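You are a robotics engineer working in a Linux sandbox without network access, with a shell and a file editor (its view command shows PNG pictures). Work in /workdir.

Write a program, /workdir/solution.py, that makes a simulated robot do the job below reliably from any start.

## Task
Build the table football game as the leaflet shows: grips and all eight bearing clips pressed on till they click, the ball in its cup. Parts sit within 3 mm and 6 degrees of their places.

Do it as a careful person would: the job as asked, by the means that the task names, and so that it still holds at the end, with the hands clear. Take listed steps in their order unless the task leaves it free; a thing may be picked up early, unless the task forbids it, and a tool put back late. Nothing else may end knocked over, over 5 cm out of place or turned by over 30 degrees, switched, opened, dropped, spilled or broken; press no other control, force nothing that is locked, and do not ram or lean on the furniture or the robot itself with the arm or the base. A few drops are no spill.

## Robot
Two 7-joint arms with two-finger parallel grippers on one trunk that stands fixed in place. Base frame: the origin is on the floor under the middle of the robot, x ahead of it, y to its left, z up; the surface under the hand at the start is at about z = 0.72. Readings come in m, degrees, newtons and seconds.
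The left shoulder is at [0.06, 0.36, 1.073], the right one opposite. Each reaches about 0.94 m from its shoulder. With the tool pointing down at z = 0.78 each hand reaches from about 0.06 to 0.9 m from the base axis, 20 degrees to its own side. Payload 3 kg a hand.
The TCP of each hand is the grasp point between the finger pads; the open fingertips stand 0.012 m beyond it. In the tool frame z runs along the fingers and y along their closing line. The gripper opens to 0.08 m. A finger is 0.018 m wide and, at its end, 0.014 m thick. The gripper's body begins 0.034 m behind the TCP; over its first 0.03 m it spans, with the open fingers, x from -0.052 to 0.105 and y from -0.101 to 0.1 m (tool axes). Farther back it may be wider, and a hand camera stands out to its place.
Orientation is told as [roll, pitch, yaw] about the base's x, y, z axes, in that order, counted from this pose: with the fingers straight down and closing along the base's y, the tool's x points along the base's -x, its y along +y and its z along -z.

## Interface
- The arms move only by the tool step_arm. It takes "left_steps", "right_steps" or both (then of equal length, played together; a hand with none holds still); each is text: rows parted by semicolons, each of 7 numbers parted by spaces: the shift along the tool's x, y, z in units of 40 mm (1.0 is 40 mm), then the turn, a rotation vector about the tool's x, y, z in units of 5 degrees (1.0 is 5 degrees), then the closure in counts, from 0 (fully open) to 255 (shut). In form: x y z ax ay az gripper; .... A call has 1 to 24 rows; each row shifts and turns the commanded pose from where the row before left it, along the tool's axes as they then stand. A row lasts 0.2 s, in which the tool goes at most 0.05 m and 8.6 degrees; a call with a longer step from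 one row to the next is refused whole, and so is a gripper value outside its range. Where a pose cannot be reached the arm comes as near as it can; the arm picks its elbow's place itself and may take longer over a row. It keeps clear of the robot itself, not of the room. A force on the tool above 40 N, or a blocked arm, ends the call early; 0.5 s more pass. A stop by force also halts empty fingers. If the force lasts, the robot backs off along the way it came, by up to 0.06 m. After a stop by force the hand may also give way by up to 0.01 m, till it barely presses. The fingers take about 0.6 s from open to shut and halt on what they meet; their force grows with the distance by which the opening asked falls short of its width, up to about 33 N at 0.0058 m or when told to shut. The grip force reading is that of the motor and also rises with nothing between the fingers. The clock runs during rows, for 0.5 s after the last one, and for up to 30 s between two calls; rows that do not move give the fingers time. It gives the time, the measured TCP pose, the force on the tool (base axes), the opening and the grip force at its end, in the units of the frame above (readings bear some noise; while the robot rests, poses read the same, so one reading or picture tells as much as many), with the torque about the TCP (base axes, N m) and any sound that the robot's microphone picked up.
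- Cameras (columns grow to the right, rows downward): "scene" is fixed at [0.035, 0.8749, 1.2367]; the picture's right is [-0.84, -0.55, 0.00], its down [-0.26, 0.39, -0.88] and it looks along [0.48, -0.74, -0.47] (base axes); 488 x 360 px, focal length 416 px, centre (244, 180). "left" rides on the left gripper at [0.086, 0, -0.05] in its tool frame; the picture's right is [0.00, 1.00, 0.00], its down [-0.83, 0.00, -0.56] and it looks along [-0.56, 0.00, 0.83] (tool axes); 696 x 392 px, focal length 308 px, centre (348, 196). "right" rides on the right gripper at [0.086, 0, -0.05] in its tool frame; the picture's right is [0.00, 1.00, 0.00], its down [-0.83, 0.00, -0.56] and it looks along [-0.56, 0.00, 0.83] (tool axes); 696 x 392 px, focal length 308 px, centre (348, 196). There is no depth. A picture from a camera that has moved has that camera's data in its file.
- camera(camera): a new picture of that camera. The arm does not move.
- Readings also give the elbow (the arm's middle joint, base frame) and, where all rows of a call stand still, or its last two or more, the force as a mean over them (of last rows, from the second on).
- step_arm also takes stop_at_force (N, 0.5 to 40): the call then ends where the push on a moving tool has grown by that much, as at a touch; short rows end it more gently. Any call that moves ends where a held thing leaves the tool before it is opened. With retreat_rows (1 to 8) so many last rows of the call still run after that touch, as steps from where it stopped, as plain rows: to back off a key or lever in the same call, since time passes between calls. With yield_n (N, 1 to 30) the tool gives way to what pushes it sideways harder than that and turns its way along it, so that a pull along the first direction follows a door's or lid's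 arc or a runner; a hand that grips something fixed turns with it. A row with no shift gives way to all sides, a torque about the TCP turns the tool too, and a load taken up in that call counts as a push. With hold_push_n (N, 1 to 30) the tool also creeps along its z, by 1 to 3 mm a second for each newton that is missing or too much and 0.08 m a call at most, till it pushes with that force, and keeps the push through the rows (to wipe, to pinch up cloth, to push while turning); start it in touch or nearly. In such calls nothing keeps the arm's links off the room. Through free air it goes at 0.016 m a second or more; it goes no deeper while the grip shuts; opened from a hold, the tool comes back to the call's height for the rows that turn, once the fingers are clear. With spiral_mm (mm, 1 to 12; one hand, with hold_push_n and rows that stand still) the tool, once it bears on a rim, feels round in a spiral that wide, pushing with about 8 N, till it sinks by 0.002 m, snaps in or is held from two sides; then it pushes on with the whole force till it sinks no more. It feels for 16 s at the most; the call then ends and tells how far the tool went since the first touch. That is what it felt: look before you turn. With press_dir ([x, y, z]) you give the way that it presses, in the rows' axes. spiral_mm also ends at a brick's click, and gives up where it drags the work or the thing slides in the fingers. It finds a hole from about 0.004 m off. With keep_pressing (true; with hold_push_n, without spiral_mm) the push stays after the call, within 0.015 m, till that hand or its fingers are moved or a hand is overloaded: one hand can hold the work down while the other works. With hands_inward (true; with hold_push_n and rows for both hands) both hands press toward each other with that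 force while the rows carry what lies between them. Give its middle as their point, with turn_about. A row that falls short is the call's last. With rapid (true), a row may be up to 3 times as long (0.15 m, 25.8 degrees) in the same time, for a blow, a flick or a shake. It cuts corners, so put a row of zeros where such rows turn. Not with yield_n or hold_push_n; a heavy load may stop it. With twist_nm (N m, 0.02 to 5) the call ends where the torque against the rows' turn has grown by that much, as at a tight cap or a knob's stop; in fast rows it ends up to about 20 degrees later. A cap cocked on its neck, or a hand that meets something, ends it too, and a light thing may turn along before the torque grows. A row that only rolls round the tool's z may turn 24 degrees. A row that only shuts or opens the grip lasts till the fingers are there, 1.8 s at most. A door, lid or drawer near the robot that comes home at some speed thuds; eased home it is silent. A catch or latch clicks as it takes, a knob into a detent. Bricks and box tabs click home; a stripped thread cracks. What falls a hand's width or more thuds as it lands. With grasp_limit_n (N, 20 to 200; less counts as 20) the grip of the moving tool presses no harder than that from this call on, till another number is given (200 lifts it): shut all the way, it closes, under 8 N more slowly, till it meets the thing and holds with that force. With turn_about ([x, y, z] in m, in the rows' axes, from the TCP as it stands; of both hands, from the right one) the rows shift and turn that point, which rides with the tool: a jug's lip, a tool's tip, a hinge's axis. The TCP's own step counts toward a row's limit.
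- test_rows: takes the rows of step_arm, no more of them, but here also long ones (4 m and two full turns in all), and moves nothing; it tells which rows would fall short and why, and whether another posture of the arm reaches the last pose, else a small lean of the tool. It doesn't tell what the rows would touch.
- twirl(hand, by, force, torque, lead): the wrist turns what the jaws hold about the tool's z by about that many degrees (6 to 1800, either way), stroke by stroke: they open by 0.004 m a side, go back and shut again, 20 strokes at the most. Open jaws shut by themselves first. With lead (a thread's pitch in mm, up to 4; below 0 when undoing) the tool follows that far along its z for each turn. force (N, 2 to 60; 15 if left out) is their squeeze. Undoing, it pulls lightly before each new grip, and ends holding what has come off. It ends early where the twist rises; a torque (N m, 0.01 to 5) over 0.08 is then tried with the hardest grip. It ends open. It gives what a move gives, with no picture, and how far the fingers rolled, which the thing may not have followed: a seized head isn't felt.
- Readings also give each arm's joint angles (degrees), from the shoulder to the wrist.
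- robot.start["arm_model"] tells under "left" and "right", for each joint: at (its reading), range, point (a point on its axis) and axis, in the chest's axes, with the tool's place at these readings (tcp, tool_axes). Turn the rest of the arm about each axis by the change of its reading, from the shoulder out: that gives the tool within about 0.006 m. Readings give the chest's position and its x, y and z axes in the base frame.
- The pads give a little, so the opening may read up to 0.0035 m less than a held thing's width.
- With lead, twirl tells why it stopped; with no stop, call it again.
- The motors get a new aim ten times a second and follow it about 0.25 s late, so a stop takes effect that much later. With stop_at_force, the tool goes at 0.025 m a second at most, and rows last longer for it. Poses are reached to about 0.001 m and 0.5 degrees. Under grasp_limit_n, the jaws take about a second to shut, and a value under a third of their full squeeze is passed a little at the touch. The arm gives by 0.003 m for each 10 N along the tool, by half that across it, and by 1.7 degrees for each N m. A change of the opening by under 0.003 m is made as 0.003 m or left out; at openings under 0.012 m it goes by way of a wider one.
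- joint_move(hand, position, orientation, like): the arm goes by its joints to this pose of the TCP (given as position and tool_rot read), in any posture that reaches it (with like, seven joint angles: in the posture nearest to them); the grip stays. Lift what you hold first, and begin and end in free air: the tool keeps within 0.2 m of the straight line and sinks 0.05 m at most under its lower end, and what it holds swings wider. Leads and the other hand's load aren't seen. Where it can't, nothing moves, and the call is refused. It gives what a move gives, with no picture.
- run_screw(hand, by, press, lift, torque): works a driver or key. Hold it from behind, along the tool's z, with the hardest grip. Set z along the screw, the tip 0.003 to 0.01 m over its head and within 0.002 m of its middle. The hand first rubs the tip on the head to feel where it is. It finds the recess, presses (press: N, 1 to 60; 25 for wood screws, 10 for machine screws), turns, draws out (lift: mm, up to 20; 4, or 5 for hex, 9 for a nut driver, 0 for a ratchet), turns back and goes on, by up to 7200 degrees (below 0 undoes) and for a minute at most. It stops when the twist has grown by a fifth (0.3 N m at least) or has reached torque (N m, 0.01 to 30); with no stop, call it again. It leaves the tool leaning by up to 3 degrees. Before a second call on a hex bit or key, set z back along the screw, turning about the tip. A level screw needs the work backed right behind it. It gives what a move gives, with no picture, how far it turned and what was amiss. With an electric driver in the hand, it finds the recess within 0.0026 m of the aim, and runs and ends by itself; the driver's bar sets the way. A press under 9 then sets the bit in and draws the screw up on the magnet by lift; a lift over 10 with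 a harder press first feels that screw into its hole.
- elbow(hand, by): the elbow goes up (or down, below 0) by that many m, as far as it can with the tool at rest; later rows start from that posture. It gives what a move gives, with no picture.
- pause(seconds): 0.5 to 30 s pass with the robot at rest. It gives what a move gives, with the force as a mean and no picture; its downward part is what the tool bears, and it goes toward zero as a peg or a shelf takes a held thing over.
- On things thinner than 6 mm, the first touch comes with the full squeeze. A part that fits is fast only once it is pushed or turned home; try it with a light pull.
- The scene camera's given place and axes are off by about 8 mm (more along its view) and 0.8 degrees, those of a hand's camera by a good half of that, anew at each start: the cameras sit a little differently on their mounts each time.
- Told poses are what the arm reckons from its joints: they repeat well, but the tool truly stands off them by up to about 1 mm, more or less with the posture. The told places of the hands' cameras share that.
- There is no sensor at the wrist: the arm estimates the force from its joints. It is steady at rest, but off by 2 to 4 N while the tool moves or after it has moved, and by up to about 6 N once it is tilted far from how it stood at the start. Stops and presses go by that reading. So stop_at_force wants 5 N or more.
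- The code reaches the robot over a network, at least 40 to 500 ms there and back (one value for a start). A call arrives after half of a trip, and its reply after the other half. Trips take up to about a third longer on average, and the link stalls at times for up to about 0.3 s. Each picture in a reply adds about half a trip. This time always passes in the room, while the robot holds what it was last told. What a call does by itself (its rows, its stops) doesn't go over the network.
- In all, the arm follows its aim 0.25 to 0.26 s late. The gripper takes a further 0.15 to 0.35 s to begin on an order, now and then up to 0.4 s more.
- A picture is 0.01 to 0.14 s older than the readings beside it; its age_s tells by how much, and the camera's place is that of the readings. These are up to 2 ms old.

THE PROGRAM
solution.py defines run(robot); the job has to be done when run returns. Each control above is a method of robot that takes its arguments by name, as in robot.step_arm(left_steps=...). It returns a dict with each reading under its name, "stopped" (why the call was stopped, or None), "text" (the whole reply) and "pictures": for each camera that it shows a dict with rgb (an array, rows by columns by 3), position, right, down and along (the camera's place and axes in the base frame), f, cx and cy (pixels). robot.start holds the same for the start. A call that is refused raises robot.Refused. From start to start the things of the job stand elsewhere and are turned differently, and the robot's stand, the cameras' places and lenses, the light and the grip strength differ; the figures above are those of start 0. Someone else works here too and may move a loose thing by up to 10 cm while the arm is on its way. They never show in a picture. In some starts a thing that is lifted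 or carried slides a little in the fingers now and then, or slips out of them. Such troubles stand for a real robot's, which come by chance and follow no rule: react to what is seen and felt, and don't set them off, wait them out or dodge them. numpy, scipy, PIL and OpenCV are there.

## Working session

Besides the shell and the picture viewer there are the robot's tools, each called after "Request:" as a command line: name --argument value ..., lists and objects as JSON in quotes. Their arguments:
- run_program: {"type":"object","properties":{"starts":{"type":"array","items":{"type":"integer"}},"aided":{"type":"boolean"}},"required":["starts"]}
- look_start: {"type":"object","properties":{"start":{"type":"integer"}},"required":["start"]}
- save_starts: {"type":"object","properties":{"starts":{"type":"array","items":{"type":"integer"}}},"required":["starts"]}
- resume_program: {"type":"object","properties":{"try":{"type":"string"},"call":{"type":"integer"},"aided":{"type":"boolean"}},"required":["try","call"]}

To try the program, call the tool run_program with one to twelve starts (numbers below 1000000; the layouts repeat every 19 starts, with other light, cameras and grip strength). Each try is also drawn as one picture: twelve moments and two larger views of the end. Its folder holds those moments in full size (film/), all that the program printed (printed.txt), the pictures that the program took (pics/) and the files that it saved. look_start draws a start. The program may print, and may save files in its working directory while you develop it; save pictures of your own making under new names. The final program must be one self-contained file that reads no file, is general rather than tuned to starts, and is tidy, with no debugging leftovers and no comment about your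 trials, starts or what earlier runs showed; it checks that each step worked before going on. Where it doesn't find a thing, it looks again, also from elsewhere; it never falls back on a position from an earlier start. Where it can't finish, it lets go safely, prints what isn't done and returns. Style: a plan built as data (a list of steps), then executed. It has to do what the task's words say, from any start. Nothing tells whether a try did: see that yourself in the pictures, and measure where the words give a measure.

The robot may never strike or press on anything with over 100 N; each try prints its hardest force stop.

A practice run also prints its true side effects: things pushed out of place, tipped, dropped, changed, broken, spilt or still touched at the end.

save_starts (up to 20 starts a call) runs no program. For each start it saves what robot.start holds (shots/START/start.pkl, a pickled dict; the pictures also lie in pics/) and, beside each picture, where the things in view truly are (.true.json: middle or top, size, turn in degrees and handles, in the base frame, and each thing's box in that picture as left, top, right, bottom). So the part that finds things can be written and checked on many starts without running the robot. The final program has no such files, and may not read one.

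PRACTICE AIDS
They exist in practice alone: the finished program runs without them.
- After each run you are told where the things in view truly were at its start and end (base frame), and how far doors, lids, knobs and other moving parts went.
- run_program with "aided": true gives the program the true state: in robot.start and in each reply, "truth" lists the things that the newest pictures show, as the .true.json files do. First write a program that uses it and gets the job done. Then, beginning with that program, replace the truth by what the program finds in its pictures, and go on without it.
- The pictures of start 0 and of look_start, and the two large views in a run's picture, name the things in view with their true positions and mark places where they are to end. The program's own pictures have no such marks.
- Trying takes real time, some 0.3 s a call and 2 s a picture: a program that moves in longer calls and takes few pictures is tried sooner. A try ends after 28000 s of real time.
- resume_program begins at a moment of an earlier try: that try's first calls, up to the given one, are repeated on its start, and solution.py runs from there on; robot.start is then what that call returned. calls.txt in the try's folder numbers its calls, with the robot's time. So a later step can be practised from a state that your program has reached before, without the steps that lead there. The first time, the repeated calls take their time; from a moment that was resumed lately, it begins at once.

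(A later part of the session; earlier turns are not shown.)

```bash
cd /workdir/dev; cat parts/g_shop.py
```

```text
# ---------------------------------------------------------------- the table and what is on it

LOOSE = {"goal", "grip", "clip", "ring", "ball"}
STOCK = {("goal", "red"): 1, ("goal", "blue"): 1, ("grip", "red"): 2, ("grip", "blue"): 2, ("clip", ""): 8,
         ("ball", ""): 1, **dict.fromkeys(SLOTS, 1)}
SAFE_LEVEL = TABLE + 0.095


class Workshop:
    """Keeps track of everything on the table and moves the hands over it."""

    def __init__(self, robot):
        self.readings = dict(robot.start)
        self.hands = [Hand(robot, self.readings, side) for side in SIDES]
        self.frame = None
        self.built = {}      # step: its part, in the frame's axes
        self.things = []
        self.ground = None   # points that are known to lie on the table
        self.edge = 0.0      # how far ahead the table begins
        self.fallen = set()  # names of parts that may lie in any way
        self.disproved = []  # places where a close look found nothing
        self.last_trip = (self.hands[0], self.hands[0].T)
        self.bad_trips = []  # hands and poses at which the present step has had trouble
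        self.upset = False

    def game(self, T=None):
        T = self.frame.T if T is None else T
        return [(self.frame.shape, T)] + [(part.shape, T @ part.T) for part in self.built.values()]

    def scene(self, without=None):
        return scene_of(thing for thing in self.things if thing is not without) + (self.game() if self.frame else [])

    def relief(self, without=None):
        ground = self.ground if without is None else np.vstack([self.ground, without.middle])
        return Relief(self.scene(without), ground)

    def other(self, hand):
        return self.hands[1 - self.hands.index(hand)]

    def hand_for(self, point):
        return self.hands[int(point[1] < 0)]

    # ---- moving

    def effort(self, hand, poses, room, lift=0.13):
        """room plus what it costs the arm to reach poses from above; infinite where it cannot."""
        across = -SIDES[hand.side] * poses[:, 1, 3]
        cost = room + np.where(across < 0.34, 6 * np.maximum(across - 0.1, 0), np.inf)
        for bad_hand, bad in self.bad_trips:
            alike = (poses[:, :3, :3] * bad[:3, :3]).sum((1, 2)) > 2.7
            cost += 1.5 * (bad_hand is hand) * alike * (np.linalg.norm(poses[:, :2, 3] - bad[:2, 3], axis=1) < 0.03)
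        free = np.isfinite(cost)
        if free.any():
            postures, strain = hand.chain.solve(poses[free])
            cost[free] += np.maximum(strain, hand.chain.settle(raised(poses[free], lift), postures, 12)[1])
        return cost

    @staticmethod
    def bulk(hand):
        return np.vstack([BODY, finger_points(80)] + ([at(hand.held.T, hand.held.shape.points)] if hand.held else []))

    def hover(self, hand, goal):
        """The pose over a goal at which the hand and its load pass over everything but the leaflet."""
        return raised(goal, max(0.03, SAFE_LEVEL - at(goal, self.bulk(hand))[:, 2].min()))

    def travel(self, hand, goal, alone=True, settle=True):
        """Up, over by the joints, and down to the goal."""
        if alone and not self.other(hand).parked:
            self.park(self.other(hand))
        self.last_trip = hand, goal
        relief, here, points = self.relief(), hand.aim, self.bulk(hand)
        distance, angle = gap(here, goal)
        if distance < 0.04 and angle < 20 and relief.clearance(np.array([here, goal]), points, 10).min() > 0:
            hand.move(goal, settle=settle)
            return
        postures = np.vstack([np.radians(hand.read("joint angles")), hand.chain.solve(goal[None])[0]])
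        for level in np.arange(TABLE + 0.15, TABLE + 0.45, 0.025):
            ends = np.array([raised(T, max(0, level - T[2, 3])) for T in (here, goal)])
            (start, end), strain = hand.chain.settle(ends, postures, 15)
            path = hand.chain.forward(np.linspace(start, end, 30))[0]
            if np.isfinite(strain[1]) and relief.clearance(path, points, 15).min() > 0.025:
                break
        else:
            raise Trouble(f"there is no clear way for the {hand.side} hand")
        if ends[0][2, 3] > here[2, 3] + 0.003:
            hand.move(ends[0])
        try:
            hand.swing_to(ends[1], end)
        except Refusal:
            for T, posture in zip(path[9::10], np.linspace(start, end, 30)[9::10]):
                hand.swing_to(T, posture)
        hand.move(goal, settle=settle)

    def park(self, hand):
        self.travel(hand, tool((0.4, SIDES[hand.side] * 0.54, 1.04)), alone=False)
        hand.parked = True

    def hidden(self, thing, T):
        """The share of a thing that other things hide from the camera of a hand at T."""
        eye = (T @ CAMERA)[:3, 3]
        return (cast(self.scene(thing), eye, at(thing.T, thing.shape.points) - eye)[0] < 0.97).mean()

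    def look_at(self, hand, target, distances, yaws, slants, subject=None):
        """A picture of a point from the handiest of some directions, or None if there is none."""
        poses = np.array([gazing(np.array(target), *way) for way in product(np.atleast_1d(distances), yaws, slants)])
        clear = self.relief().clearance(poses, self.bulk(hand), 20) > 0.03
        room = np.where(clear, 0.08 * np.arange(len(poses)), np.inf)
        if subject:
            room[clear] += [3 * self.hidden(subject, T) for T in poses[clear]]
        cost = self.effort(hand, poses, room, lift=0)
        if cost.min() > 6:
            return None
        if not hand.held:
            hand.set_opening(0.08, now=False)
        self.travel(hand, poses[cost.argmin()])
        return hand.view()

    # ---- looking

    def survey(self):
        """Finds the frame, calibrates both cameras on it and lists what lies on the table."""
        views = {hand: [hand.view(self.readings["pictures"][hand.side])] for hand in self.hands}
        places = [T for T in (find_frame(seen[0]) for seen in views.values()) if T is not None]
        self.frame = Thing("frame", "", places[0]) if places else None
        self.things = [find_leaflet([seen[0] for seen in views.values()], self.scene())]
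        if not places:
            self.find_frame_again(self.hands[0])
        overviews = []
        for hand in self.hands:
            side = SIDES[hand.side]
            views[hand] += self.calibrate(hand)
            for ahead, slants in ((-0.04, (8, 16, 24)), (0.22, (24, 32, 40))):
                target = (self.frame.T[0, 3] + ahead, side * 0.36, TABLE)
                overviews.append(self.look_at(hand, target, 0.41, (0, side * 15), slants))
            views[hand][0].T = views[hand][0].told @ hand.mount_error
        overviews, witnesses = [view for view in overviews if view], sum(views.values(), [])
        self.edge = find_edge(overviews + witnesses, self.frame)
        log('edge', self.edge)  # DBG
        self.things = []
        self.note(find_things(overviews, self.game(), {"rack"}, witnesses))
        self.things.append(find_leaflet(overviews + witnesses, self.scene()))
        self.note(find_things(overviews, self.scene(), LOOSE, witnesses))
        self.search(lambda: all(self.missing(name) <= 0 for name in STOCK))

    def calibrate(self, hand):
        side = SIDES[hand.side]
        for _ in range(3):
            middle = self.frame.T[:3, 3]
            views = [self.look_at(hand, middle, distance, [side * yaw for yaw in yaws], slants) for distance, yaws, slants in (
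                (0.27, (40, 25), (36, 45, 28)), (0.34, (0, -20), (5, 15, 25)),
                (0.27, (-85, -70), (25, 15, 35)), (0.3, (-160, -145), (10, 0, 20)))]
            views = [view for view in views if view]
            mount_error, T, worst = calibrate(views, self.frame.T)
            log('calibrated', hand.side, len(views), twist(mount_error) * 1000, T[:3, 3], heading(T), worst)  # DBG
            if len(views) > 2 and worst < 8:
                hand.mount_error, self.frame.T = mount_error, T
                return views
            self.find_frame_again(hand)
        raise Trouble(f"the {hand.side} camera could not be calibrated")

    def plausible(self, thing):
        """Whether a find lies on the work place and is no mistake that has been made before."""
        racks = [rack.T[1, 3] for rack in self.stock(("rack", ""))]
        middle = np.mean(racks) if len(racks) == 2 else self.frame.T[1, 3]
        x, y, _ = thing.middle
        again = thing.score < 0.75 and any(np.linalg.norm(thing.middle - place) < 0.015 for place in self.disproved)
        return self.edge - 0.005 < x < 1.0 and abs(y - middle) < 0.58 and not again and (thing.kind != "rack" or len(racks) < 2)

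    def note(self, things):
        for thing in sorted(things, key=lambda thing: -thing.score):
            if self.plausible(thing):
                self.things.append(thing)
        log('noted', ' '.join(f'{t.team[:1]}{t.kind}:{t.score:.2f}@{t.T[0,3]*1000:.0f},{t.T[1,3]*1000:.0f}' + ('' if t in self.things else '(no)') for t in things))  # DBG
        if self.ground is None or not self.built:
            sure = [self.frame] + [thing for thing in self.things if thing.kind in ("rack", *LOOSE) and thing.score > 0.7]
            self.ground = np.vstack([at(thing.T, thing.shape.points) for thing in sure] + ([] if self.ground is None else [self.ground]))
            self.ground[:, 0] = np.maximum(self.ground[:, 0], self.edge + 0.04)

    def stock(self, name, least=0.5):
        return [thing for thing in self.things if thing.name == name and thing.score > least]

    def missing(self, name, least=0.7):
        """How many parts of a name are not accounted for."""
        return STOCK[name] - len(self.stock(name, least)) - sum(part.name == name for part in self.built.values())

    def search(self, enough, start=None, turn_by=0):
        """Looks the table over, piece by piece and outward from a point, till there is enough."""
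        start = self.frame.T[:3, 3] if start is None else start
        points = self.frame.T[:2, 3] + list(product((0, -0.2, 0.2), (0.2, -0.2, 0.42, -0.42, 0)))
        for point in sorted(points, key=lambda point: np.linalg.norm(point - start[:2])):
            if enough():
                return
            self.look_again(point, turn_by)

    def look_again(self, point, turn_by=0):
        """Brings the list of things up to date around a point."""
        hand = self.hand_for(point)
        side = SIDES[hand.side]
        views = [self.look_at(hand, (*point[:2], TABLE), 0.3, [side * (yaw + turn_by) for yaw in yaws], (15, 25, 5, 35, 45))
                 for yaws in ((-90, -70, -110), (0, 20, -20))]
        views = [view for view in views if view]
        for view in views:  # DBG
            show(view, self.scene(), 'again')  # DBG
        results = [self.fit_frame(view) for view in views]
        if any(result.count > 300 and result.score < 0.5 for result in results):
            self.find_frame_again(hand)
        for thing in [thing for thing in self.things if thing.kind != "leaflet"]:
            if confirm(thing, views, self.scene(thing)) < 0.4:
                log('gone', thing.kind, thing.T[:3, 3], thing.score)  # DBG
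                self.things.remove(thing)
        for name in sorted(self.fallen):
            for _ in range(self.missing(name)):
                thing = find_fallen(views, self.scene(), *name)
                if not thing or not self.plausible(thing):
                    break
                self.examine(thing)
        self.note(find_things(views, self.scene(), {"rack"}))
        found = find_things(views, self.scene(), LOOSE)
        self.note(found)
        for thing in found:
            if self.fallen and thing in self.things and thing.kind != "ring":
                self.examine(thing)

    def examine(self, thing):
        """Looks closely, from all round, at a part that may lie in any way, and lists what is there in its place."""
        hand, size = self.hand_for(thing.middle), np.ptp(thing.shape.points)
        self.things = [other for other in self.things if other is not thing and not (other.kind in LOOSE and overlaps(other, [thing]))]
        self.things.append(thing)
        views = [self.look_at(hand, thing.middle, np.add((0.13, 0.18), size / 2), SIDES[hand.side] * np.add(yaw, (0, 22, -22)), (45, 33, 20), thing)
                 for yaw in (-160, -80, 0, 75)]
        self.things.remove(thing)
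        views = [view for view in views if view]
        found = find_fallen(views, self.scene(), *thing.name)
        log('examined', thing.name, thing.middle, thing.rest, len(views), '->', *((found.middle, found.rest, found.score, found.lead, tilt_truth(hand, found)) if found else ()))  # DBG
        for view in views:  # DBG
            show(view, scene_of([found or thing]), f'exam{views.index(view)}')  # DBG
        if found:
            self.things.append(found)
        else:
            self.disproved.append(thing.middle)

    def find_frame_again(self, hand):
        side = SIDES[hand.side]
        x, y = self.frame.T[:2, 3] if self.frame else (0.55, 0)
        for target, yaws in (((x, y), (-60, -90, -30, 0)), ((x, y), (0, 30)), ((0.45, 0), (-30, 0)), ((0.7, 0), (-90, -120))):
            view = self.look_at(hand, (*target, TABLE), 0.38, [side * yaw for yaw in yaws], (15, 25, 34))
            T = view and find_frame(view, self.built.values())
            if T is not None:
                self.frame = Thing("frame", "", T)
                log('frame found again', T[:3, 3], heading(T))  # DBG
                return
        raise Trouble("the frame is not to be seen")

    def fit_frame(self, view, load=()):
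        others = [*scene_of(self.things), *self.game()[1:], *load]
        return fit([view], self.frame.shape, self.frame.T, spread(3, 1, 0.15, 1.5), (12, 8, 5, 3, 2, 2), others)

    def measure_frame(self, hand, view):
        """The frame's pose as a close view has it, or None if the frame was not where it had been."""
        result = self.fit_frame(view, hand.load())
        if result.count < 350:
            facing = heading(hand.aim @ DOWN)
            target = (self.frame.T[:3, 3] + [*hand.aim[:2, 3], TABLE + 0.1]) / 2
            view = self.look_at(hand, target, 0.24, facing + np.array([0, 30, -30, 180]), (30, 20, 40, 10)) or view
            result = self.fit_frame(view, hand.load())
        log('frame', f'{result.score:.2f}', result.count, twist(inv(self.frame.T) @ result.T) * 1000)  # DBG
        show(view, self.game(result.T) + hand.load(), 'frame')  # DBG
        if result.score < 0.6 or result.count < 200:
            self.find_frame_again(hand)
            return None
        self.frame.T = levelled(result.T)
        return result.T

    def inspect(self, thing, view):
        """Measures a loose thing in a close view; tells whether it is there and is what it was taken for."""
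        others = self.scene(thing)
        before = thing.T  # DBG

        def rough(shape, T):
            return fit([view], shape, T, spread(xy=4, yaw=10), (12, 8, 5, 3, 2), others, pose(thing.middle))

        best = rough(thing.shape, thing.T)
        if best.score < 0.8 and thing.kind in LOOSE:
            turned = [rough(thing.shape, about(thing.middle, turn("z", yaw)) @ thing.T) for yaw in (20, -20, 45, -45, 90)]
            best = max(best, *turned, key=lambda result: result.score)
        if thing.kind == "clip":
            ring = rough(model("ring"), shift(*thing.middle[:2], TABLE))
            if ring.score > best.score:
                thing.kind, best = "ring", ring
        thing.T, thing.score = best.T, 0
        confirm(thing, [view], others)
        log('inspect', thing.kind, f'{thing.score:.2f}', f'{thing.lead:.0f}', twist(inv(before) @ thing.T) * 1000)  # DBG
        show(view, [(thing.shape, thing.T)], thing.kind)  # DBG
        return thing.score > 0.55
```

```bash
cd /workdir/dev; cat parts/e_arm.py parts/f_grasps.py
```

```text
# ---------------------------------------------------------------- arms

CAMERA = shift(0.0855, 0, -0.0505) @ turn("y", -34.1) @ turn("z", 90)
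PAD = 3 * MM


def gazing(target, distance, yaw, slant):
    """The tool pose at which the hand camera looks at a point, slant degrees off the vertical."""
    camera = tool((0, 0, 0), yaw, 34.1 - slant) @ CAMERA
    return tool(target - distance * camera[:3, 2] - camera[:3, 3], yaw, 34.1 - slant)


class Chain:
    """The kinematics of one arm; all methods work on stacks of postures (radians)."""

    SEEDS = np.radians([[a, -20 if a else 0, -a, 130, -a, 50, wrist] for a in (0, 60, -60) for wrist in (-160, -45, 70)])

    def __init__(self, arm_model, chest):
        self.zero, self.limits = np.radians(arm_model["at"]), np.radians(arm_model["range"]).T
        self.axes, self.points = np.array(arm_model["axis"]), np.array(arm_model["point"]) + chest
        self.axes /= np.linalg.norm(self.axes, axis=1, keepdims=True)
        self.tool = pose(np.array(arm_model["tcp"]) + chest,
                         Rotation.from_matrix(np.transpose(arm_model["tool_axes"])).as_matrix())

    def forward(self, Q):
        """The tool's poses, and the joints' axes and points."""
        T, axes, points = np.tile(np.eye(4), (len(Q), 1, 1)), [], []
        for axis, point, angles in zip(self.axes, self.points, (Q - self.zero).T):
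            axes.append(T[:, :3, :3] @ axis)
            points.append(T[:, :3, :3] @ point + T[:, :3, 3])
            T[:, :3, :3] = T[:, :3, :3] @ Rotation.from_rotvec(np.outer(angles, axis)).as_matrix()
            T[:, :3, 3] = points[-1] - T[:, :3, :3] @ point
        return T @ self.tool, np.stack(axes, 1), np.stack(points, 1)

    def strain(self, Q):
        """How twisted and how near their limits the joints are, and the slope of that."""
        low, high = np.maximum(0, 1 - (Q - self.limits[0]) / 0.4), np.maximum(0, 1 - (self.limits[1] - Q) / 0.4)
        weights = np.array([0.1, 0, 0.25, 0, 0.25, 0, 0])
        return (weights * Q ** 2 + 4 * (low ** 3 + high ** 3)).sum(1), 2 * weights * Q + 30 * (high ** 2 - low ** 2)

    def settle(self, goals, Q, rounds=35):
        """Postures near Q that reach the goals, and their strain (infinite where they fall short)."""
        for left in range(rounds, 0, -1):
            T, axes, points = self.forward(Q)
            turns = Rotation.from_matrix(goals[:, :3, :3] @ T[:, :3, :3].transpose(0, 2, 1)).as_rotvec()
            miss = np.c_[goals[:, :3, 3] - T[:, :3, 3], 0.3 * turns][..., None]
            Jt = np.concatenate([np.cross(axes, T[:, None, :3, 3] - points), 0.3 * axes], 2)
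            J = Jt.transpose(0, 2, 1)
            ease = -np.clip(0.08 * self.strain(Q)[1], -0.2, 0.2)[..., None] * (left > 5)
            step = (Jt @ np.linalg.solve(J @ Jt + 1e-5 * np.eye(6), miss - J @ ease) + ease)[..., 0]
            step /= np.maximum(1, np.abs(step).max(1, keepdims=True) / 0.4)
            Q = np.clip(Q + step, self.limits[0] + 0.03, self.limits[1] - 0.03)
        return Q, np.where(np.linalg.norm(miss, axis=(1, 2)) < 0.002, self.strain(Q)[0], np.inf)

    def solve(self, goals):
        """The least strained posture for each goal."""
        count = len(self.SEEDS)
        Q, strain = self.settle(np.repeat(goals, count, 0), np.tile(self.SEEDS, (len(goals), 1)))
        best = strain.reshape(-1, count).argmin(1) + count * np.arange(len(goals))
        return Q[best], strain[best]


def filled(solids, spacing):
    """Points all through four-sided solids."""
    points = []
    for solid in solids:
        corners = solid.points[[0, 1, 3, 2, 4, 5, 7, 6]].reshape(2, 2, 2, 3)
        for axis in range(3):
            count = int(np.linalg.norm(np.diff(corners, axis=axis), axis=-1).max() / spacing) + 2
            corners = np.linspace(corners.take(0, axis), corners.take(1, axis), count, axis=axis)
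        points.append(corners.reshape(-1, 3))
    return np.vstack(points)


BODY = filled([Solid(rectangle(-20, 20, -101, 101, -34), rectangle(-32, 32, -104, 104, -115), "white"),
               box(-53, -28, -17, 17, -83, -44, "black"), box(75, 113, -16, 16, -85, -49, "black"),
               box(25, 75, -6, 6, -105, -72, "black")], 0.012)
BODY = np.vstack([BODY, filled([box(-60, 60, -75, 75, -230, -115, "white")], 0.04)])


@cache
def finger_points(opening_mm):
    inner = opening_mm / 2
    return filled([solid for y in (-1, 1) for solid in (
        box(-9, 9, y * inner, y * (inner + 14.5), -5, 12, "black"),
        Solid(rectangle(-9, 9, y * (inner + 8), y * (inner + 14.5), -5),
              rectangle(-11, 11, y * (inner + 12), y * (inner + 26), -24), "white"))], 0.004)


class Relief:
    """The height of whatever stands on the table, on a 1 mm grid. Far from the known ground, something is assumed to."""

    CORNER, SIZE = np.array([0.0, -1.0]), (1400, 2000)

    def __init__(self, scene, ground=None):
        self.heights, self.grown = np.full(self.SIZE, TABLE, np.float32), {}
        if ground is not None:
            self.heights += 0.08
            cv2.polylines(self.heights, [self.hull(ground)], True, TABLE, 220)
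            cv2.fillConvexPoly(self.heights, self.hull(ground), TABLE)
        bodies = [at(T, solid.points) for shape, T in scene for solid in shape.solids]
        for points in sorted(bodies, key=lambda points: points[:, 2].max()):
            cv2.fillConvexPoly(self.heights, self.hull(points), float(points[:, 2].max()))

    def hull(self, points):
        return cv2.convexHull(np.round((points[:, :2] - self.CORNER)[:, ::-1] / MM).astype(np.int32))

    def free_spots(self, ground, near, count=24):
        """Points of the known ground with much room around them and not far from a point."""
        room, headroom = (cv2.distanceTransform((self.heights < TABLE + height).astype(np.uint8), cv2.DIST_L2, 3)[::10, ::10]
                          for height in (0.002, 0.03))
        inside = cv2.fillConvexPoly(np.zeros(self.SIZE, np.uint8), self.hull(ground), 1)[::10, ::10]
        places = np.moveaxis(np.indices(room.shape), 0, -1) * 0.01 + self.CORNER
        merit = np.minimum(room, 55) / 12 + np.minimum(headroom, 125) / 25 - np.linalg.norm(places - near[:2], axis=2) / 0.12
        merit[(room < 36) | (cv2.erode(inside, np.ones((3, 3))) == 0)] = -np.inf
        spots = []
        while len(spots) < count and merit.max() > -np.inf:
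            spots.append(places[np.unravel_index(merit.argmax(), merit.shape)])
            merit[np.linalg.norm(places - spots[-1], axis=2) < 0.045] = -np.inf
        return spots

    def clearance(self, poses, points, margin_mm):
        """For each pose, how high the points stay over the relief widened by the margin."""
        if margin_mm not in self.grown:
            self.grown[margin_mm] = cv2.dilate(self.heights, np.ones((2 * margin_mm + 1,) * 2))
        placed = points @ poses[:, :3, :3].transpose(0, 2, 1) + poses[:, None, :3, 3]
        cells = np.clip(((placed[..., :2] - self.CORNER) / MM + 0.5).astype(int), 0, np.subtract(self.SIZE, 1))
        return (placed[..., 2] - self.grown[margin_mm][cells[..., 0], cells[..., 1]]).min(1)

    def crowding(self, poses, openings):
        """0 where the hand has ample room, more where it has little, infinite where it would touch."""
        cost, openings = np.zeros(len(poses)), np.round(np.divide(openings, MM))
        for opening, (finger_margin, body_margin, price) in product(np.unique(openings), ((1, 5, np.inf), (3, 9, 1.0), (6, 16, 0.3))):
            free = np.flatnonzero(np.isfinite(cost) & (openings == opening))
            touches = ((self.clearance(poses[free], finger_points(opening), finger_margin) < 1.5 * MM)
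                       | (self.clearance(poses[free], BODY, body_margin) < (body_margin - 1) * MM))
            cost[free[touches]] += price
        return cost


class Hand:
    """One arm with its gripper and camera. aim is the pose that it was last told, T the measured one."""

    def __init__(self, robot, readings, side):
        self.robot, self.readings, self.side = robot, readings, side
        self.chain = Chain(readings["arm_model"][side], readings["chest position"])
        self.mount_error, self.closure = np.eye(4), 0
        self.aim, self.held = self.T, None
        self.parked = self.clicked = False

    def read(self, name):
        return np.array(self.readings[f"{self.side}_{name}"])

    @property
    def T(self):
        return pose(self.read("position")) @ turn("xyz", *self.read("tool_rot")) @ DOWN

    @property
    def opening(self):
        return float(self.read("grip_width"))

    @property
    def force(self):
        return self.read("contact_force")

    @property
    def slipped(self):
        return bool(self.held) and self.opening < self.held.grasp.width - 0.004

    def load(self):
        """The held part, as a scene."""
        return [(self.held.shape, self.T @ self.held.T)] if self.held else []

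    def call(self, control, **arguments):
        try:
            reply = getattr(self.robot, control)(**arguments)
        except self.robot.Refused as refusal:
            raise Refusal(f"{control} was refused: {refusal}") from refusal
        self.readings.update(reply)
        self.clicked |= any(sound in str(reply.get("heard")) for sound in ("snap", "click"))
        return reply

    def path(self, goals, stride=0.04, swing=7.0):
        """Poses that lead straight through the goals, at most stride (m) and swing (degrees) apart."""
        poses = []
        for start, goal in zip([self.aim, *goals], goals):
            distance, angle = gap(start, goal)
            count = int(max(distance / stride, angle / swing)) + 1
            poses += [start @ nudge(twist(inv(start) @ goal) * k / count) for k in range(1, count + 1)]
        return poses

    def play(self, poses, **options):
        """Runs one row for each pose, in several calls if they are many; gives the last reply."""
        for first in range(0, len(poses), 24):
            way = [self.aim, *poses[first:first + 24]]
            rows = [twist(inv(a) @ b) / np.repeat([0.04, 5 * DEG], 3) for a, b in zip(way, way[1:])]
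            text = "; ".join(" ".join(f"{value:.5f}" for value in row) + f" {self.closure}" for row in rows)
            reply = self.call("step_arm", **{f"{self.side}_steps": text}, **options)
            self.aim = way[-1]
            if reply["stopped"]:
                fine, here = [a @ nudge(twist(inv(a) @ b) * k) for a, b in zip(way, way[1:]) for k in np.linspace(0, 1, 200)], self.T
                self.aim = min(fine, key=lambda T: np.linalg.norm(T[:3, 3] - here[:3, 3]))
                break
        return reply

    def move(self, *goals, stride=0.04, settle=False):
        """Through free air."""
        self.parked = False
        reply = self.play(self.path(goals, stride) + [goals[-1]] * (2 if settle else 0))
        distance, angle = gap(self.T, goals[-1])
        if reply["stopped"] or distance > 0.012 or angle > 4:
            raise Trouble(f"the {self.side} hand fell short by {distance / MM:.0f} mm ({reply['stopped']})")

    def feel(self, goal, stride=0.02, force=6):
        """Slowly toward a goal; tells whether a touch ended it."""
        self.parked = False
        return bool(self.play(self.path([goal], stride), stop_at_force=force)["stopped"])

    def approach(self, goal):
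        """Slowly through a narrow place. A single touch may be noise in the force."""
        if self.feel(goal, force=8) and self.feel(goal, force=8):
            raise Trouble(f"the {self.side} hand has met something")

    def set_opening(self, opening, now=True):
        self.closure = int(np.clip(round(255 * (1 - opening / 0.08)), 0, 255))
        if now:
            self.play([self.aim])

    def swing_to(self, goal, posture):
        """By the joints, in the given posture."""
        self.parked = False
        orientation = Rotation.from_matrix((goal @ DOWN)[:3, :3]).as_euler("xyz", degrees=True)
        reply = self.call("joint_move", hand=self.side, position=goal[:3, 3].tolist(),
                          orientation=orientation.tolist(), like=np.degrees(posture).tolist())
        self.aim = self.T if reply["stopped"] else goal
        if reply["stopped"]:
            raise Trouble(f"the {self.side} arm was stopped: {reply['stopped']}")

    def view(self, picture=None):
        picture = picture or self.call("camera", camera=self.side)["pictures"][self.side]
        return View(picture, self.mount_error, [(fingers_model(self.opening), self.T)])


# ---------------------------------------------------------------- grasps and seats

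PITCHES = (0, 12, 24, 35, -10, -20)
BORE = 26


@dataclass(frozen=True)
class Step:
    """action names a method of the Builder; rod is a key of SLOTS; wall is +1 for the wall with the cup."""
    action: str
    kind: str = ""
    team: str = ""
    rod: tuple = ()
    wall: int = 0

    def __str__(self):
        place = f" on the {self.rod[1]} {self.rod[0]} rod" if self.rod else ""
        place += {0: "", 1: " at the cup's wall", -1: " at the wall without the cup"}[self.wall]
        words = (self.action.split("_")[0], self.team, self.kind) if self.kind else self.action.split("_")
        return " ".join(filter(None, words)) + place


@dataclass(eq=False)
class Grasp:
    """The tool's pose in the part's axes before (T) and after the fingers shut, which may turn the part.

    leave is how the part is turned, but for its heading, when it is set down again.
    """
    T: np.ndarray
    shut: np.ndarray
    leave: np.ndarray
    width: float
    opening: float
    cost: float


def grasp_at(point, yaw, pitch, width, play=12, roll=0, skew=0, cost=0.0, axes=np.eye(4), tip=0):
    """The pads' middle lies at a point (mm) of some axes of the part, whose z is up.

    A pitch above 0 raises the camera. The hand tips by tip degrees before it sets the part down.
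    """
    T = tool(np.multiply(point, MM), yaw + skew, pitch) @ turn("x", roll) @ shift(z=-PAD)
    leave = turn("zyz", -yaw, tip, yaw) @ pose(rotation=axes[:3, :3].T)
    return Grasp(axes @ T, axes @ turn("z", -skew) @ T, leave, width * MM, min(80, width + play) * MM,
                 cost + (abs(pitch) + abs(roll) + abs(skew)) / 25)


def pad_reach(pitch):
    """How far (mm) the pads' lowest corner lies under their middle."""
    return 9 * (np.cos(pitch * DEG) + abs(np.sin(pitch * DEG)))


@cache
def building_grasps(kind):
    """The grasps with which a part can be built in."""
    ways = list(product((0, 180), PITCHES))
    if kind == "goal":
        return [grasp_at((x, 0, z), yaw, pitch, 57.6, cost=cost) for yaw, pitch in ways
                for x, z, cost in ((-7.5, 39, 0), (-8, 44, 0.3), (-8, 48, 0.7), (-11, 47, 0.9))]
    if kind == "clip":
        return [grasp_at((0, 0, pad_reach(pitch) + 4), yaw, pitch, 18.8) for yaw, pitch in ways]
    if kind == "grip":
        return [grasp_at((0, 2, pad_reach(pitch) - 6.5), yaw + 90, pitch, 20) for yaw, pitch in ways]
    if kind == "ball":
        return [grasp_at((0, 0, pad_reach(pitch) - 3), yaw, pitch, 20, 14)
                for yaw, pitch in product(range(0, 360, 30), (0, 20))]
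    return [grasp_at((0, 22 if kind == "keeper" else 9, 2), yaw, 0, 6, 16, roll)
            for yaw, roll in product((90, -90), (0, 12, -12, 24, -24))]


def sides(kind, team, rest):
    """For each way round that a resting part can be pinched: the hand's yaw, level axes in the part's middle,
    and the part's length, width and height (mm) as that hand has them."""
    shape = model(kind, team)
    open_on_top = kind == "goal" and rest in (4, 5)
    for yaw in range(0, 360, 180 if open_on_top else 90):
        yield yaw, pose(shape.middle) @ inv(RESTS[rest]), *np.ptp(at(turn("z", -yaw) @ RESTS[rest], shape.points), axis=0) / MM


@cache
def moving_grasps(kind, team, rest):
    """Grasps from all round, also askew, off the middle and shallow, which serve to put a part elsewhere."""
    grasps, off_middle = [], (0, 3, -3) if kind == "ball" else (0, 7, -7)
    for (yaw, axes, length, width, height), skew, pitch, aside, up in product(
            sides(kind, team, rest), (0, 11, -11, 22, -22, 33, -33, 45), (0, 10, 20, 30, 42, -15), off_middle, (0, 5)):
        play = width * (np.cos(skew * DEG) - 1) + length * abs(np.sin(skew * DEG)) + 10
        point = at(turn("z", yaw + skew), (aside, 0, max(pad_reach(pitch) + 3.5, height - 7.5) + up - height / 2))
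        cost = 0.5 * (width > length) + (abs(aside) + up) / 8
        grasps.append(grasp_at(point, yaw, pitch, width, play, skew=skew, cost=cost, axes=axes))
    return grasps


@cache
def turning_grasps(kind, team, rest):
    """Slanting grasps at a toppled part's top edge. Slanted the other way, they set it on a side that is nearer upright."""
    grasps, shape, bare_table = [], model(kind, team), Relief([])
    slants = [pair[::way] for pair in ((52, -36), (47, -31), (47, -26), (41, -33)) for way in (1, -1)]
    for (yaw, axes, length, width, height), (pick, put) in product(sides(kind, team, rest), slants):
        inset = 8 if kind == "goal" else 3
        point = at(turn("z", yaw), (np.sign(pick) * (length / 2 - inset), 0, height / 2 - inset))
        grasp = grasp_at(point, yaw, pick, width, cost=(put < pick) * -0.5 + (90 - abs(put - pick)) / 10, axes=axes, tip=put - pick)
        place = shape.resting(grasp.leave, (0.5, 0))
        nearer = kind == "grip" or place[2, 2] > RESTS[rest][2, 2] + 0.5
        if nearer and np.isfinite(bare_table.crowding((place @ grasp.T)[None], grasp.opening)[0]):
            grasps.append(grasp)
    return grasps


def rod_grasps(rod):
    """From above, whichever way the men point. They swing down once the rod hangs in a rack."""
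    axes = turn("y", np.arctan2(rod.T[2, 0], rod.T[2, 2]) / DEG)
    return [grasp_at((0, y, 4.5), yaw, 0, 6, play, roll, cost=abs(y) / 50, axes=axes)
            for y, yaw, play, roll in product((0, 20, -20, 42, -42, 76, -76, 100, -100), (90, -90), (16, 9), (0, 10, -10))
            if all(abs(y - man) > 19 for man in MEN[rod.kind])]


def rod_seat(kind, team):
    return shift(SLOTS[kind, team] * MM, 0, ROD_LEVEL * MM) @ turn("z", 0 if team == "blue" else 180)


def seats(step):
    """The poses, in the frame's axes, to which a step's part may be brought, with a cost for each."""
    if step.kind == "goal":
        return [(turn("z", 0 if step.team == "red" else 180) @ shift(-152.5 * MM, 0, 12.7 * MM), 0)]
    if step.kind == "clip":
        return [(shift(SLOTS[step.rod] * MM, step.wall * WALL * MM, 66.6 * MM) @ turn("z", yaw), 0) for yaw in (0, 180)]
    if step.kind == "grip":
        return [(rod_seat(*step.rod) @ shift(y=(BARE_END + 28 - BORE - slide) * MM), slide / 10) for slide in (0, 14)]
    if step.kind == "ball":
        return [(shift(0, WALL * MM, 91 * MM) @ turn("z", yaw), 0) for yaw in range(0, 360, 45)]
    return [(rod_seat(step.kind, step.team), 0)]


def lead_in(kind):
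    """Where a part begins its way in, from its seat."""
    return shift(y=(BORE + 6) * MM) if kind == "grip" else np.eye(4)
```

```bash
cd /workdir/dev; cat parts/h_handling.py
```

```text
# ---------------------------------------------------------------- taking and setting down

# The slide (mm) in the fingers that the camera tells for certain.
NOTICEABLE = {"grip": 0.7, "goal": 1.2}


@dataclass
class Way:
    """How a part gets into its seat."""
    cost: float
    hand: Hand
    grasp: Grasp
    seat: np.ndarray = None


@dataclass(eq=False)
class Load(Thing):
    """A held part; T is in the tool's axes, seen is T as the camera had it, home is where it was taken."""
    grasp: Grasp = None
    seen: np.ndarray = None
    home: np.ndarray = None


class Handler(Workshop):
    """Chooses grasps, takes parts and puts them elsewhere."""

    def to_come(self):
        """The goals, rods and grips as they will stand in the frame."""
        steps = [step for rod in SLOTS for step in (Step("", *rod), Step("", "grip", rod[1], rod), Step("", "goal", rod[1]))]
        return [(model(step.kind, step.team), self.frame.T @ seats(step)[0][0]) for step in steps]

    def ways_in(self, step):
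        """For each hand and grasp with which it can be done, the best way to seat a step's part."""
        hands, relief, ways = self.hands, self.relief(), {}
        pairs = list(product(building_grasps(step.kind), seats(step)))
        ends, starts = (np.array([self.frame.T @ seat @ lead for _, (seat, _) in pairs]) for lead in (np.eye(4), lead_in(step.kind)))
        grasps, openings = np.array([grasp.T for grasp, _ in pairs]), [grasp.opening for grasp, _ in pairs]
        room = np.maximum(relief.crowding(ends @ grasps, openings), relief.crowding(starts @ grasps, openings))
        if step.kind == "grip":
            hands = [self.hand_for(ends[0, :3, 3] - self.frame.T[:3, 3])]
            around = Relief(scene_of(self.things)).clearance(starts, model("grip", step.team).points, 4)
            room += np.where(around > 0.002, 0, 5)
        for hand in hands:
            for (grasp, (seat, extra)), cost in zip(pairs, self.effort(hand, starts @ grasps, room)):
                if cost + extra < ways.get((hand, grasp), Way(np.inf, hand, grasp)).cost:
                    ways[hand, grasp] = Way(cost + extra, hand, grasp, seat)
        if not ways:
            raise Trouble(f"no hand can reach the place of the {step.kind}")
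        return list(ways.values())

    def pick_costs(self, places, ways, relief):
        """The cost of each way (columns) for a part at each of the places (rows)."""
        costs = np.zeros((len(places), len(ways)))
        for hand in self.hands:
            own = [k for k, way in enumerate(ways) if way.hand is hand]
            if own:
                poses = np.array([T @ ways[k].grasp.T for T in places for k in own])
                room = relief.crowding(poses, [ways[k].grasp.opening for k in own] * len(places))
                costs[:, own] = self.effort(hand, poses, room).reshape(len(places), -1)
        return costs + [way.cost + way.grasp.cost for way in ways]

    def best_way(self, thing, ways, relief):
        costs = self.pick_costs([thing.T], ways, relief)[0]
        return ways[costs.argmin()] if thing.upright and np.isfinite(costs.min()) else None

    def any_ways(self, grasps):
        return [Way(0, hand, grasp) for hand, grasp in product(self.hands, grasps)]

    def fetch(self, step):
        """Takes a part for a step, after standing it up or moving it to a better spot if need be; gives its way in."""
        name = step.kind, step.team
        for _ in range(10):
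            self.search(lambda: self.stock(name))
            if not self.stock(name):
                self.fallen.add(name)
                self.search(lambda: self.stock(name), turn_by=60)
            seat, ways = (self.frame.T @ seats(step)[0][0])[:3, 3], self.ways_in(step)
            stock = sorted(self.stock(name), key=lambda thing: np.linalg.norm(thing.middle - seat) + 3 * max(0, 0.75 - thing.score))
            if not stock:
                raise Trouble(f"no {step.kind} is to be seen")
            for thing in stock:
                way = self.best_way(thing, ways, self.relief(thing))
                if way and self.take(way.hand, thing, way.grasp):
                    return way
                if way:
                    break
            else:
                if not any(self.relay(thing, ways) for thing in stock):
                    raise Trouble(f"there is no room to take the {step.kind}")
        raise Trouble(f"the {step.kind} could not be taken")

    def take(self, hand, thing, grasp):
        """Takes a thing; gives False, with the list of things put right, if it does not lie as expected."""
        kind, expected, middle = thing.kind, thing.T, thing.middle
        log('take', hand.side, thing.team, thing.kind, thing.T[:3, 3], 'grasp', grasp.T[:3, 3] * 1000, grasp.cost, gap(grasp.T, grasp.shut)[1])  # DBG
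        hover, view = self.hover(hand, thing.T @ grasp.T), None
        if self.hidden(thing, hover) > 0.35:
            view = self.look_at(hand, middle, (0.17, 0.22), heading(hover @ DOWN) + np.array([0, 45, -45, 90, -90, 180]), (25, 10), thing)
        if not view:
            hand.set_opening(0.08, now=False)
            self.travel(hand, hover)
        if not self.inspect(thing, view or hand.view()):
            self.things.remove(thing)
            self.disproved.append(middle)
            self.look_again(middle)
            return False
        if np.linalg.norm(thing.middle - middle) > 0.008 or gap(expected, thing.T)[1] > 12 or thing.kind != kind:
            return False
        goal = thing.T @ grasp.T
        hand.set_opening(grasp.opening, now=False)
        self.travel(hand, self.hover(hand, goal), settle=False)
        hand.approach(goal)
        hand.set_opening(0)
        if not grasp.width - 0.004 < hand.opening < max(grasp.width + 0.002, grasp.opening - 0.009):
            raise Trouble(f"the fingers did not shut on the {kind} as they should")
        T = inv(grasp.shut)
        T[:3, 3] += (at(inv(hand.T), thing.middle) - at(T, thing.shape.middle)) * [1, 0, 1]
        self.things.remove(thing)
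        hand.held, hand.clicked = Load(kind, thing.team, T, thing.score, thing.lead, grasp, T, thing.T), False
        view = hand.view()
        hand.held.seen = self.fit_load(hand, view)
        if kind == "grip" and thing.upright:
            hand.held.lead += 2 * bore_evidence(view, hand.T @ hand.held.seen, [])
            log('bore', thing.lead, hand.held.lead)  # DBG
            if hand.held.lead < 0:
                self.things.append(self.let_go(hand))
                confirm(self.things[-1], [], [])
                return False
        hand.move(self.hover(hand, goal))
        return True

    def fit_load(self, hand, view):
        """The held part's pose in the tool's axes; between the pads it can only slide down and tip."""
        load = hand.held
        pivot = pose(at(hand.T, (0, 0, PAD))) @ turn("z", heading(hand.T @ DOWN))
        freedom = np.array([0.1 * MM, 0.5 * MM, 2 * MM, 1e-6, (2 if load.kind in ("grip", *MEN) else 0.01) * DEG, 1e-6])
        results = [fit([view], load.shape, raised(hand.T @ load.seen, -slide * MM), freedom, (6, 4, 3, 2), self.scene(), pivot)
                   for slide in (0, -2, 2, 4.5, 7)]
        result = max(results, key=lambda result: result.score)
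        log('load', load.kind, [round(float(r.score), 2) for r in results], result.count, f'w{hand.opening * 1000:.1f}', twist(inv(pivot) @ result.T @ inv(hand.T @ load.seen) @ pivot)[[1, 2, 4]] * [1000, 1000, 57.3], truth(hand, hand.T @ load.T))  # DBG
        show(view, [(load.shape, result.T)], 'load')  # DBG
        return inv(hand.T) @ result.T if result.score > 0.3 else load.seen

    def check_load(self, hand, view):
        """Makes sure that the part is still held, and follows it if it has slid in the fingers."""
        load = hand.held
        if hand.slipped:
            raise Trouble(f"the {load.kind} has slipped out")
        seen = self.fit_load(hand, view)
        sunk = (at(hand.T @ load.seen, load.shape.middle) - at(hand.T @ seen, load.shape.middle))[2]
        if sunk > NOTICEABLE.get(load.kind, 2.5) * MM or gap(load.seen, seen)[1] > 4:
            load.T, load.seen = seen @ inv(load.seen) @ load.T, seen

    def let_go(self, hand):
        """Opens the fingers and lifts the hand clear; gives the part where it was left."""
        load, T = hand.held, hand.T @ hand.held.T
        hand.set_opening(load.grasp.opening)
        hand.held, hand.clicked = None, False
        hand.move(self.hover(hand, hand.aim), settle=True)
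        return Thing(load.kind, load.team, T, load.score, load.lead)

    def relay(self, thing, ways):
        """Sets about turning a part toward upright, or moving it to a spot from which one of the ways is open.

        Gives False if there is no room for that.
        """
        if thing.kind in MEN:
            options = [(rod_grasps(thing), [])]
        elif thing.rest == 0:
            options = [(moving_grasps(*thing.name, 0), ways)]
        else:
            turning = turning_grasps(*thing.name, thing.rest)
            options = [(turning, []), (moving_grasps(*thing.name, thing.rest), self.any_ways(turning))]
        relief = self.relief(thing)
        for grasps, next_ways in options:
            room = relief.crowding(thing.T @ [grasp.T for grasp in grasps], [grasp.opening for grasp in grasps])
            picks = self.any_ways([grasps[k] for k in np.argsort(room + [grasp.cost for grasp in grasps])[:100]])
            costs = self.pick_costs([thing.T], picks, relief)[0]
            for hand in sorted(self.hands, key=lambda hand: hand is not self.hand_for(thing.middle)):
                for grasp in [picks[k].grasp for k in costs.argsort() if picks[k].hand is hand and np.isfinite(costs[k])][:2]:
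                    place = self.choose_spot(hand, thing, grasp, next_ways)
                    if place is not None:
                        if self.take(hand, thing, grasp):
                            self.set_down(hand, place)
                        return True
        return False

    def choose_spot(self, hand, thing, grasp, ways):
        """The best free place for a part that is held by a grasp, or None. A rod's place is in a rack."""
        relief = Relief(self.scene(thing) + self.to_come(), self.ground)
        if thing.kind in MEN:
            slots = [slot for rack in self.stock(("rack", "")) for slot in rack.T @ RACK_SLOTS
                     if not any(rod.kind in MEN and rod is not thing and gap(slot, rod.T)[0] < 0.03 for rod in self.things)]
            places = [slot @ turn("z", yaw) @ grasp.leave for slot in slots for yaw in (0, 180)]
        else:
            spots = relief.free_spots(self.ground, hand.T[:3, 3] if thing is hand.held else thing.middle)
            places = [thing.shape.resting(turn("z", yaw) @ grasp.leave, spot) for spot in spots for yaw in range(0, 360, 45)]
        places = np.reshape(places, (-1, 4, 4))
        puts = places @ grasp.shut
        costs = self.effort(hand, puts, relief.crowding(puts, grasp.opening) + 0.01 * np.arange(len(places)))
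        open_places = [k for k in costs.argsort() if np.isfinite(costs[k])]
        ways = sorted(ways, key=lambda way: way.cost + way.grasp.cost)[:6]
        for first in range(0, len(open_places), 24):
            some = open_places[first:first + 24]
            totals = costs[some] + (self.pick_costs(places[some], ways, relief).min(1) if ways else 0)
            if np.isfinite(totals.min()):
                return places[some[totals.argmin()]]
        return None

    def set_down(self, hand, place):
        goal = place @ inv(hand.held.T)
        log('set down', hand.held.kind, place[:3, 3], heading(place))  # DBG
        self.travel(hand, self.hover(hand, goal))
        hand.approach(raised(goal, 0.012))
        hand.feel(raised(goal, -0.003), 0.003)
        if hand.slipped:
            raise Trouble(f"the {hand.held.kind} has slipped out")
        thing = self.let_go(hand)
        thing.T = place
        if thing.name in self.fallen or thing.kind in MEN:
            self.examine(thing)
        else:
            self.things.append(thing)
            self.inspect(thing, hand.view())
```

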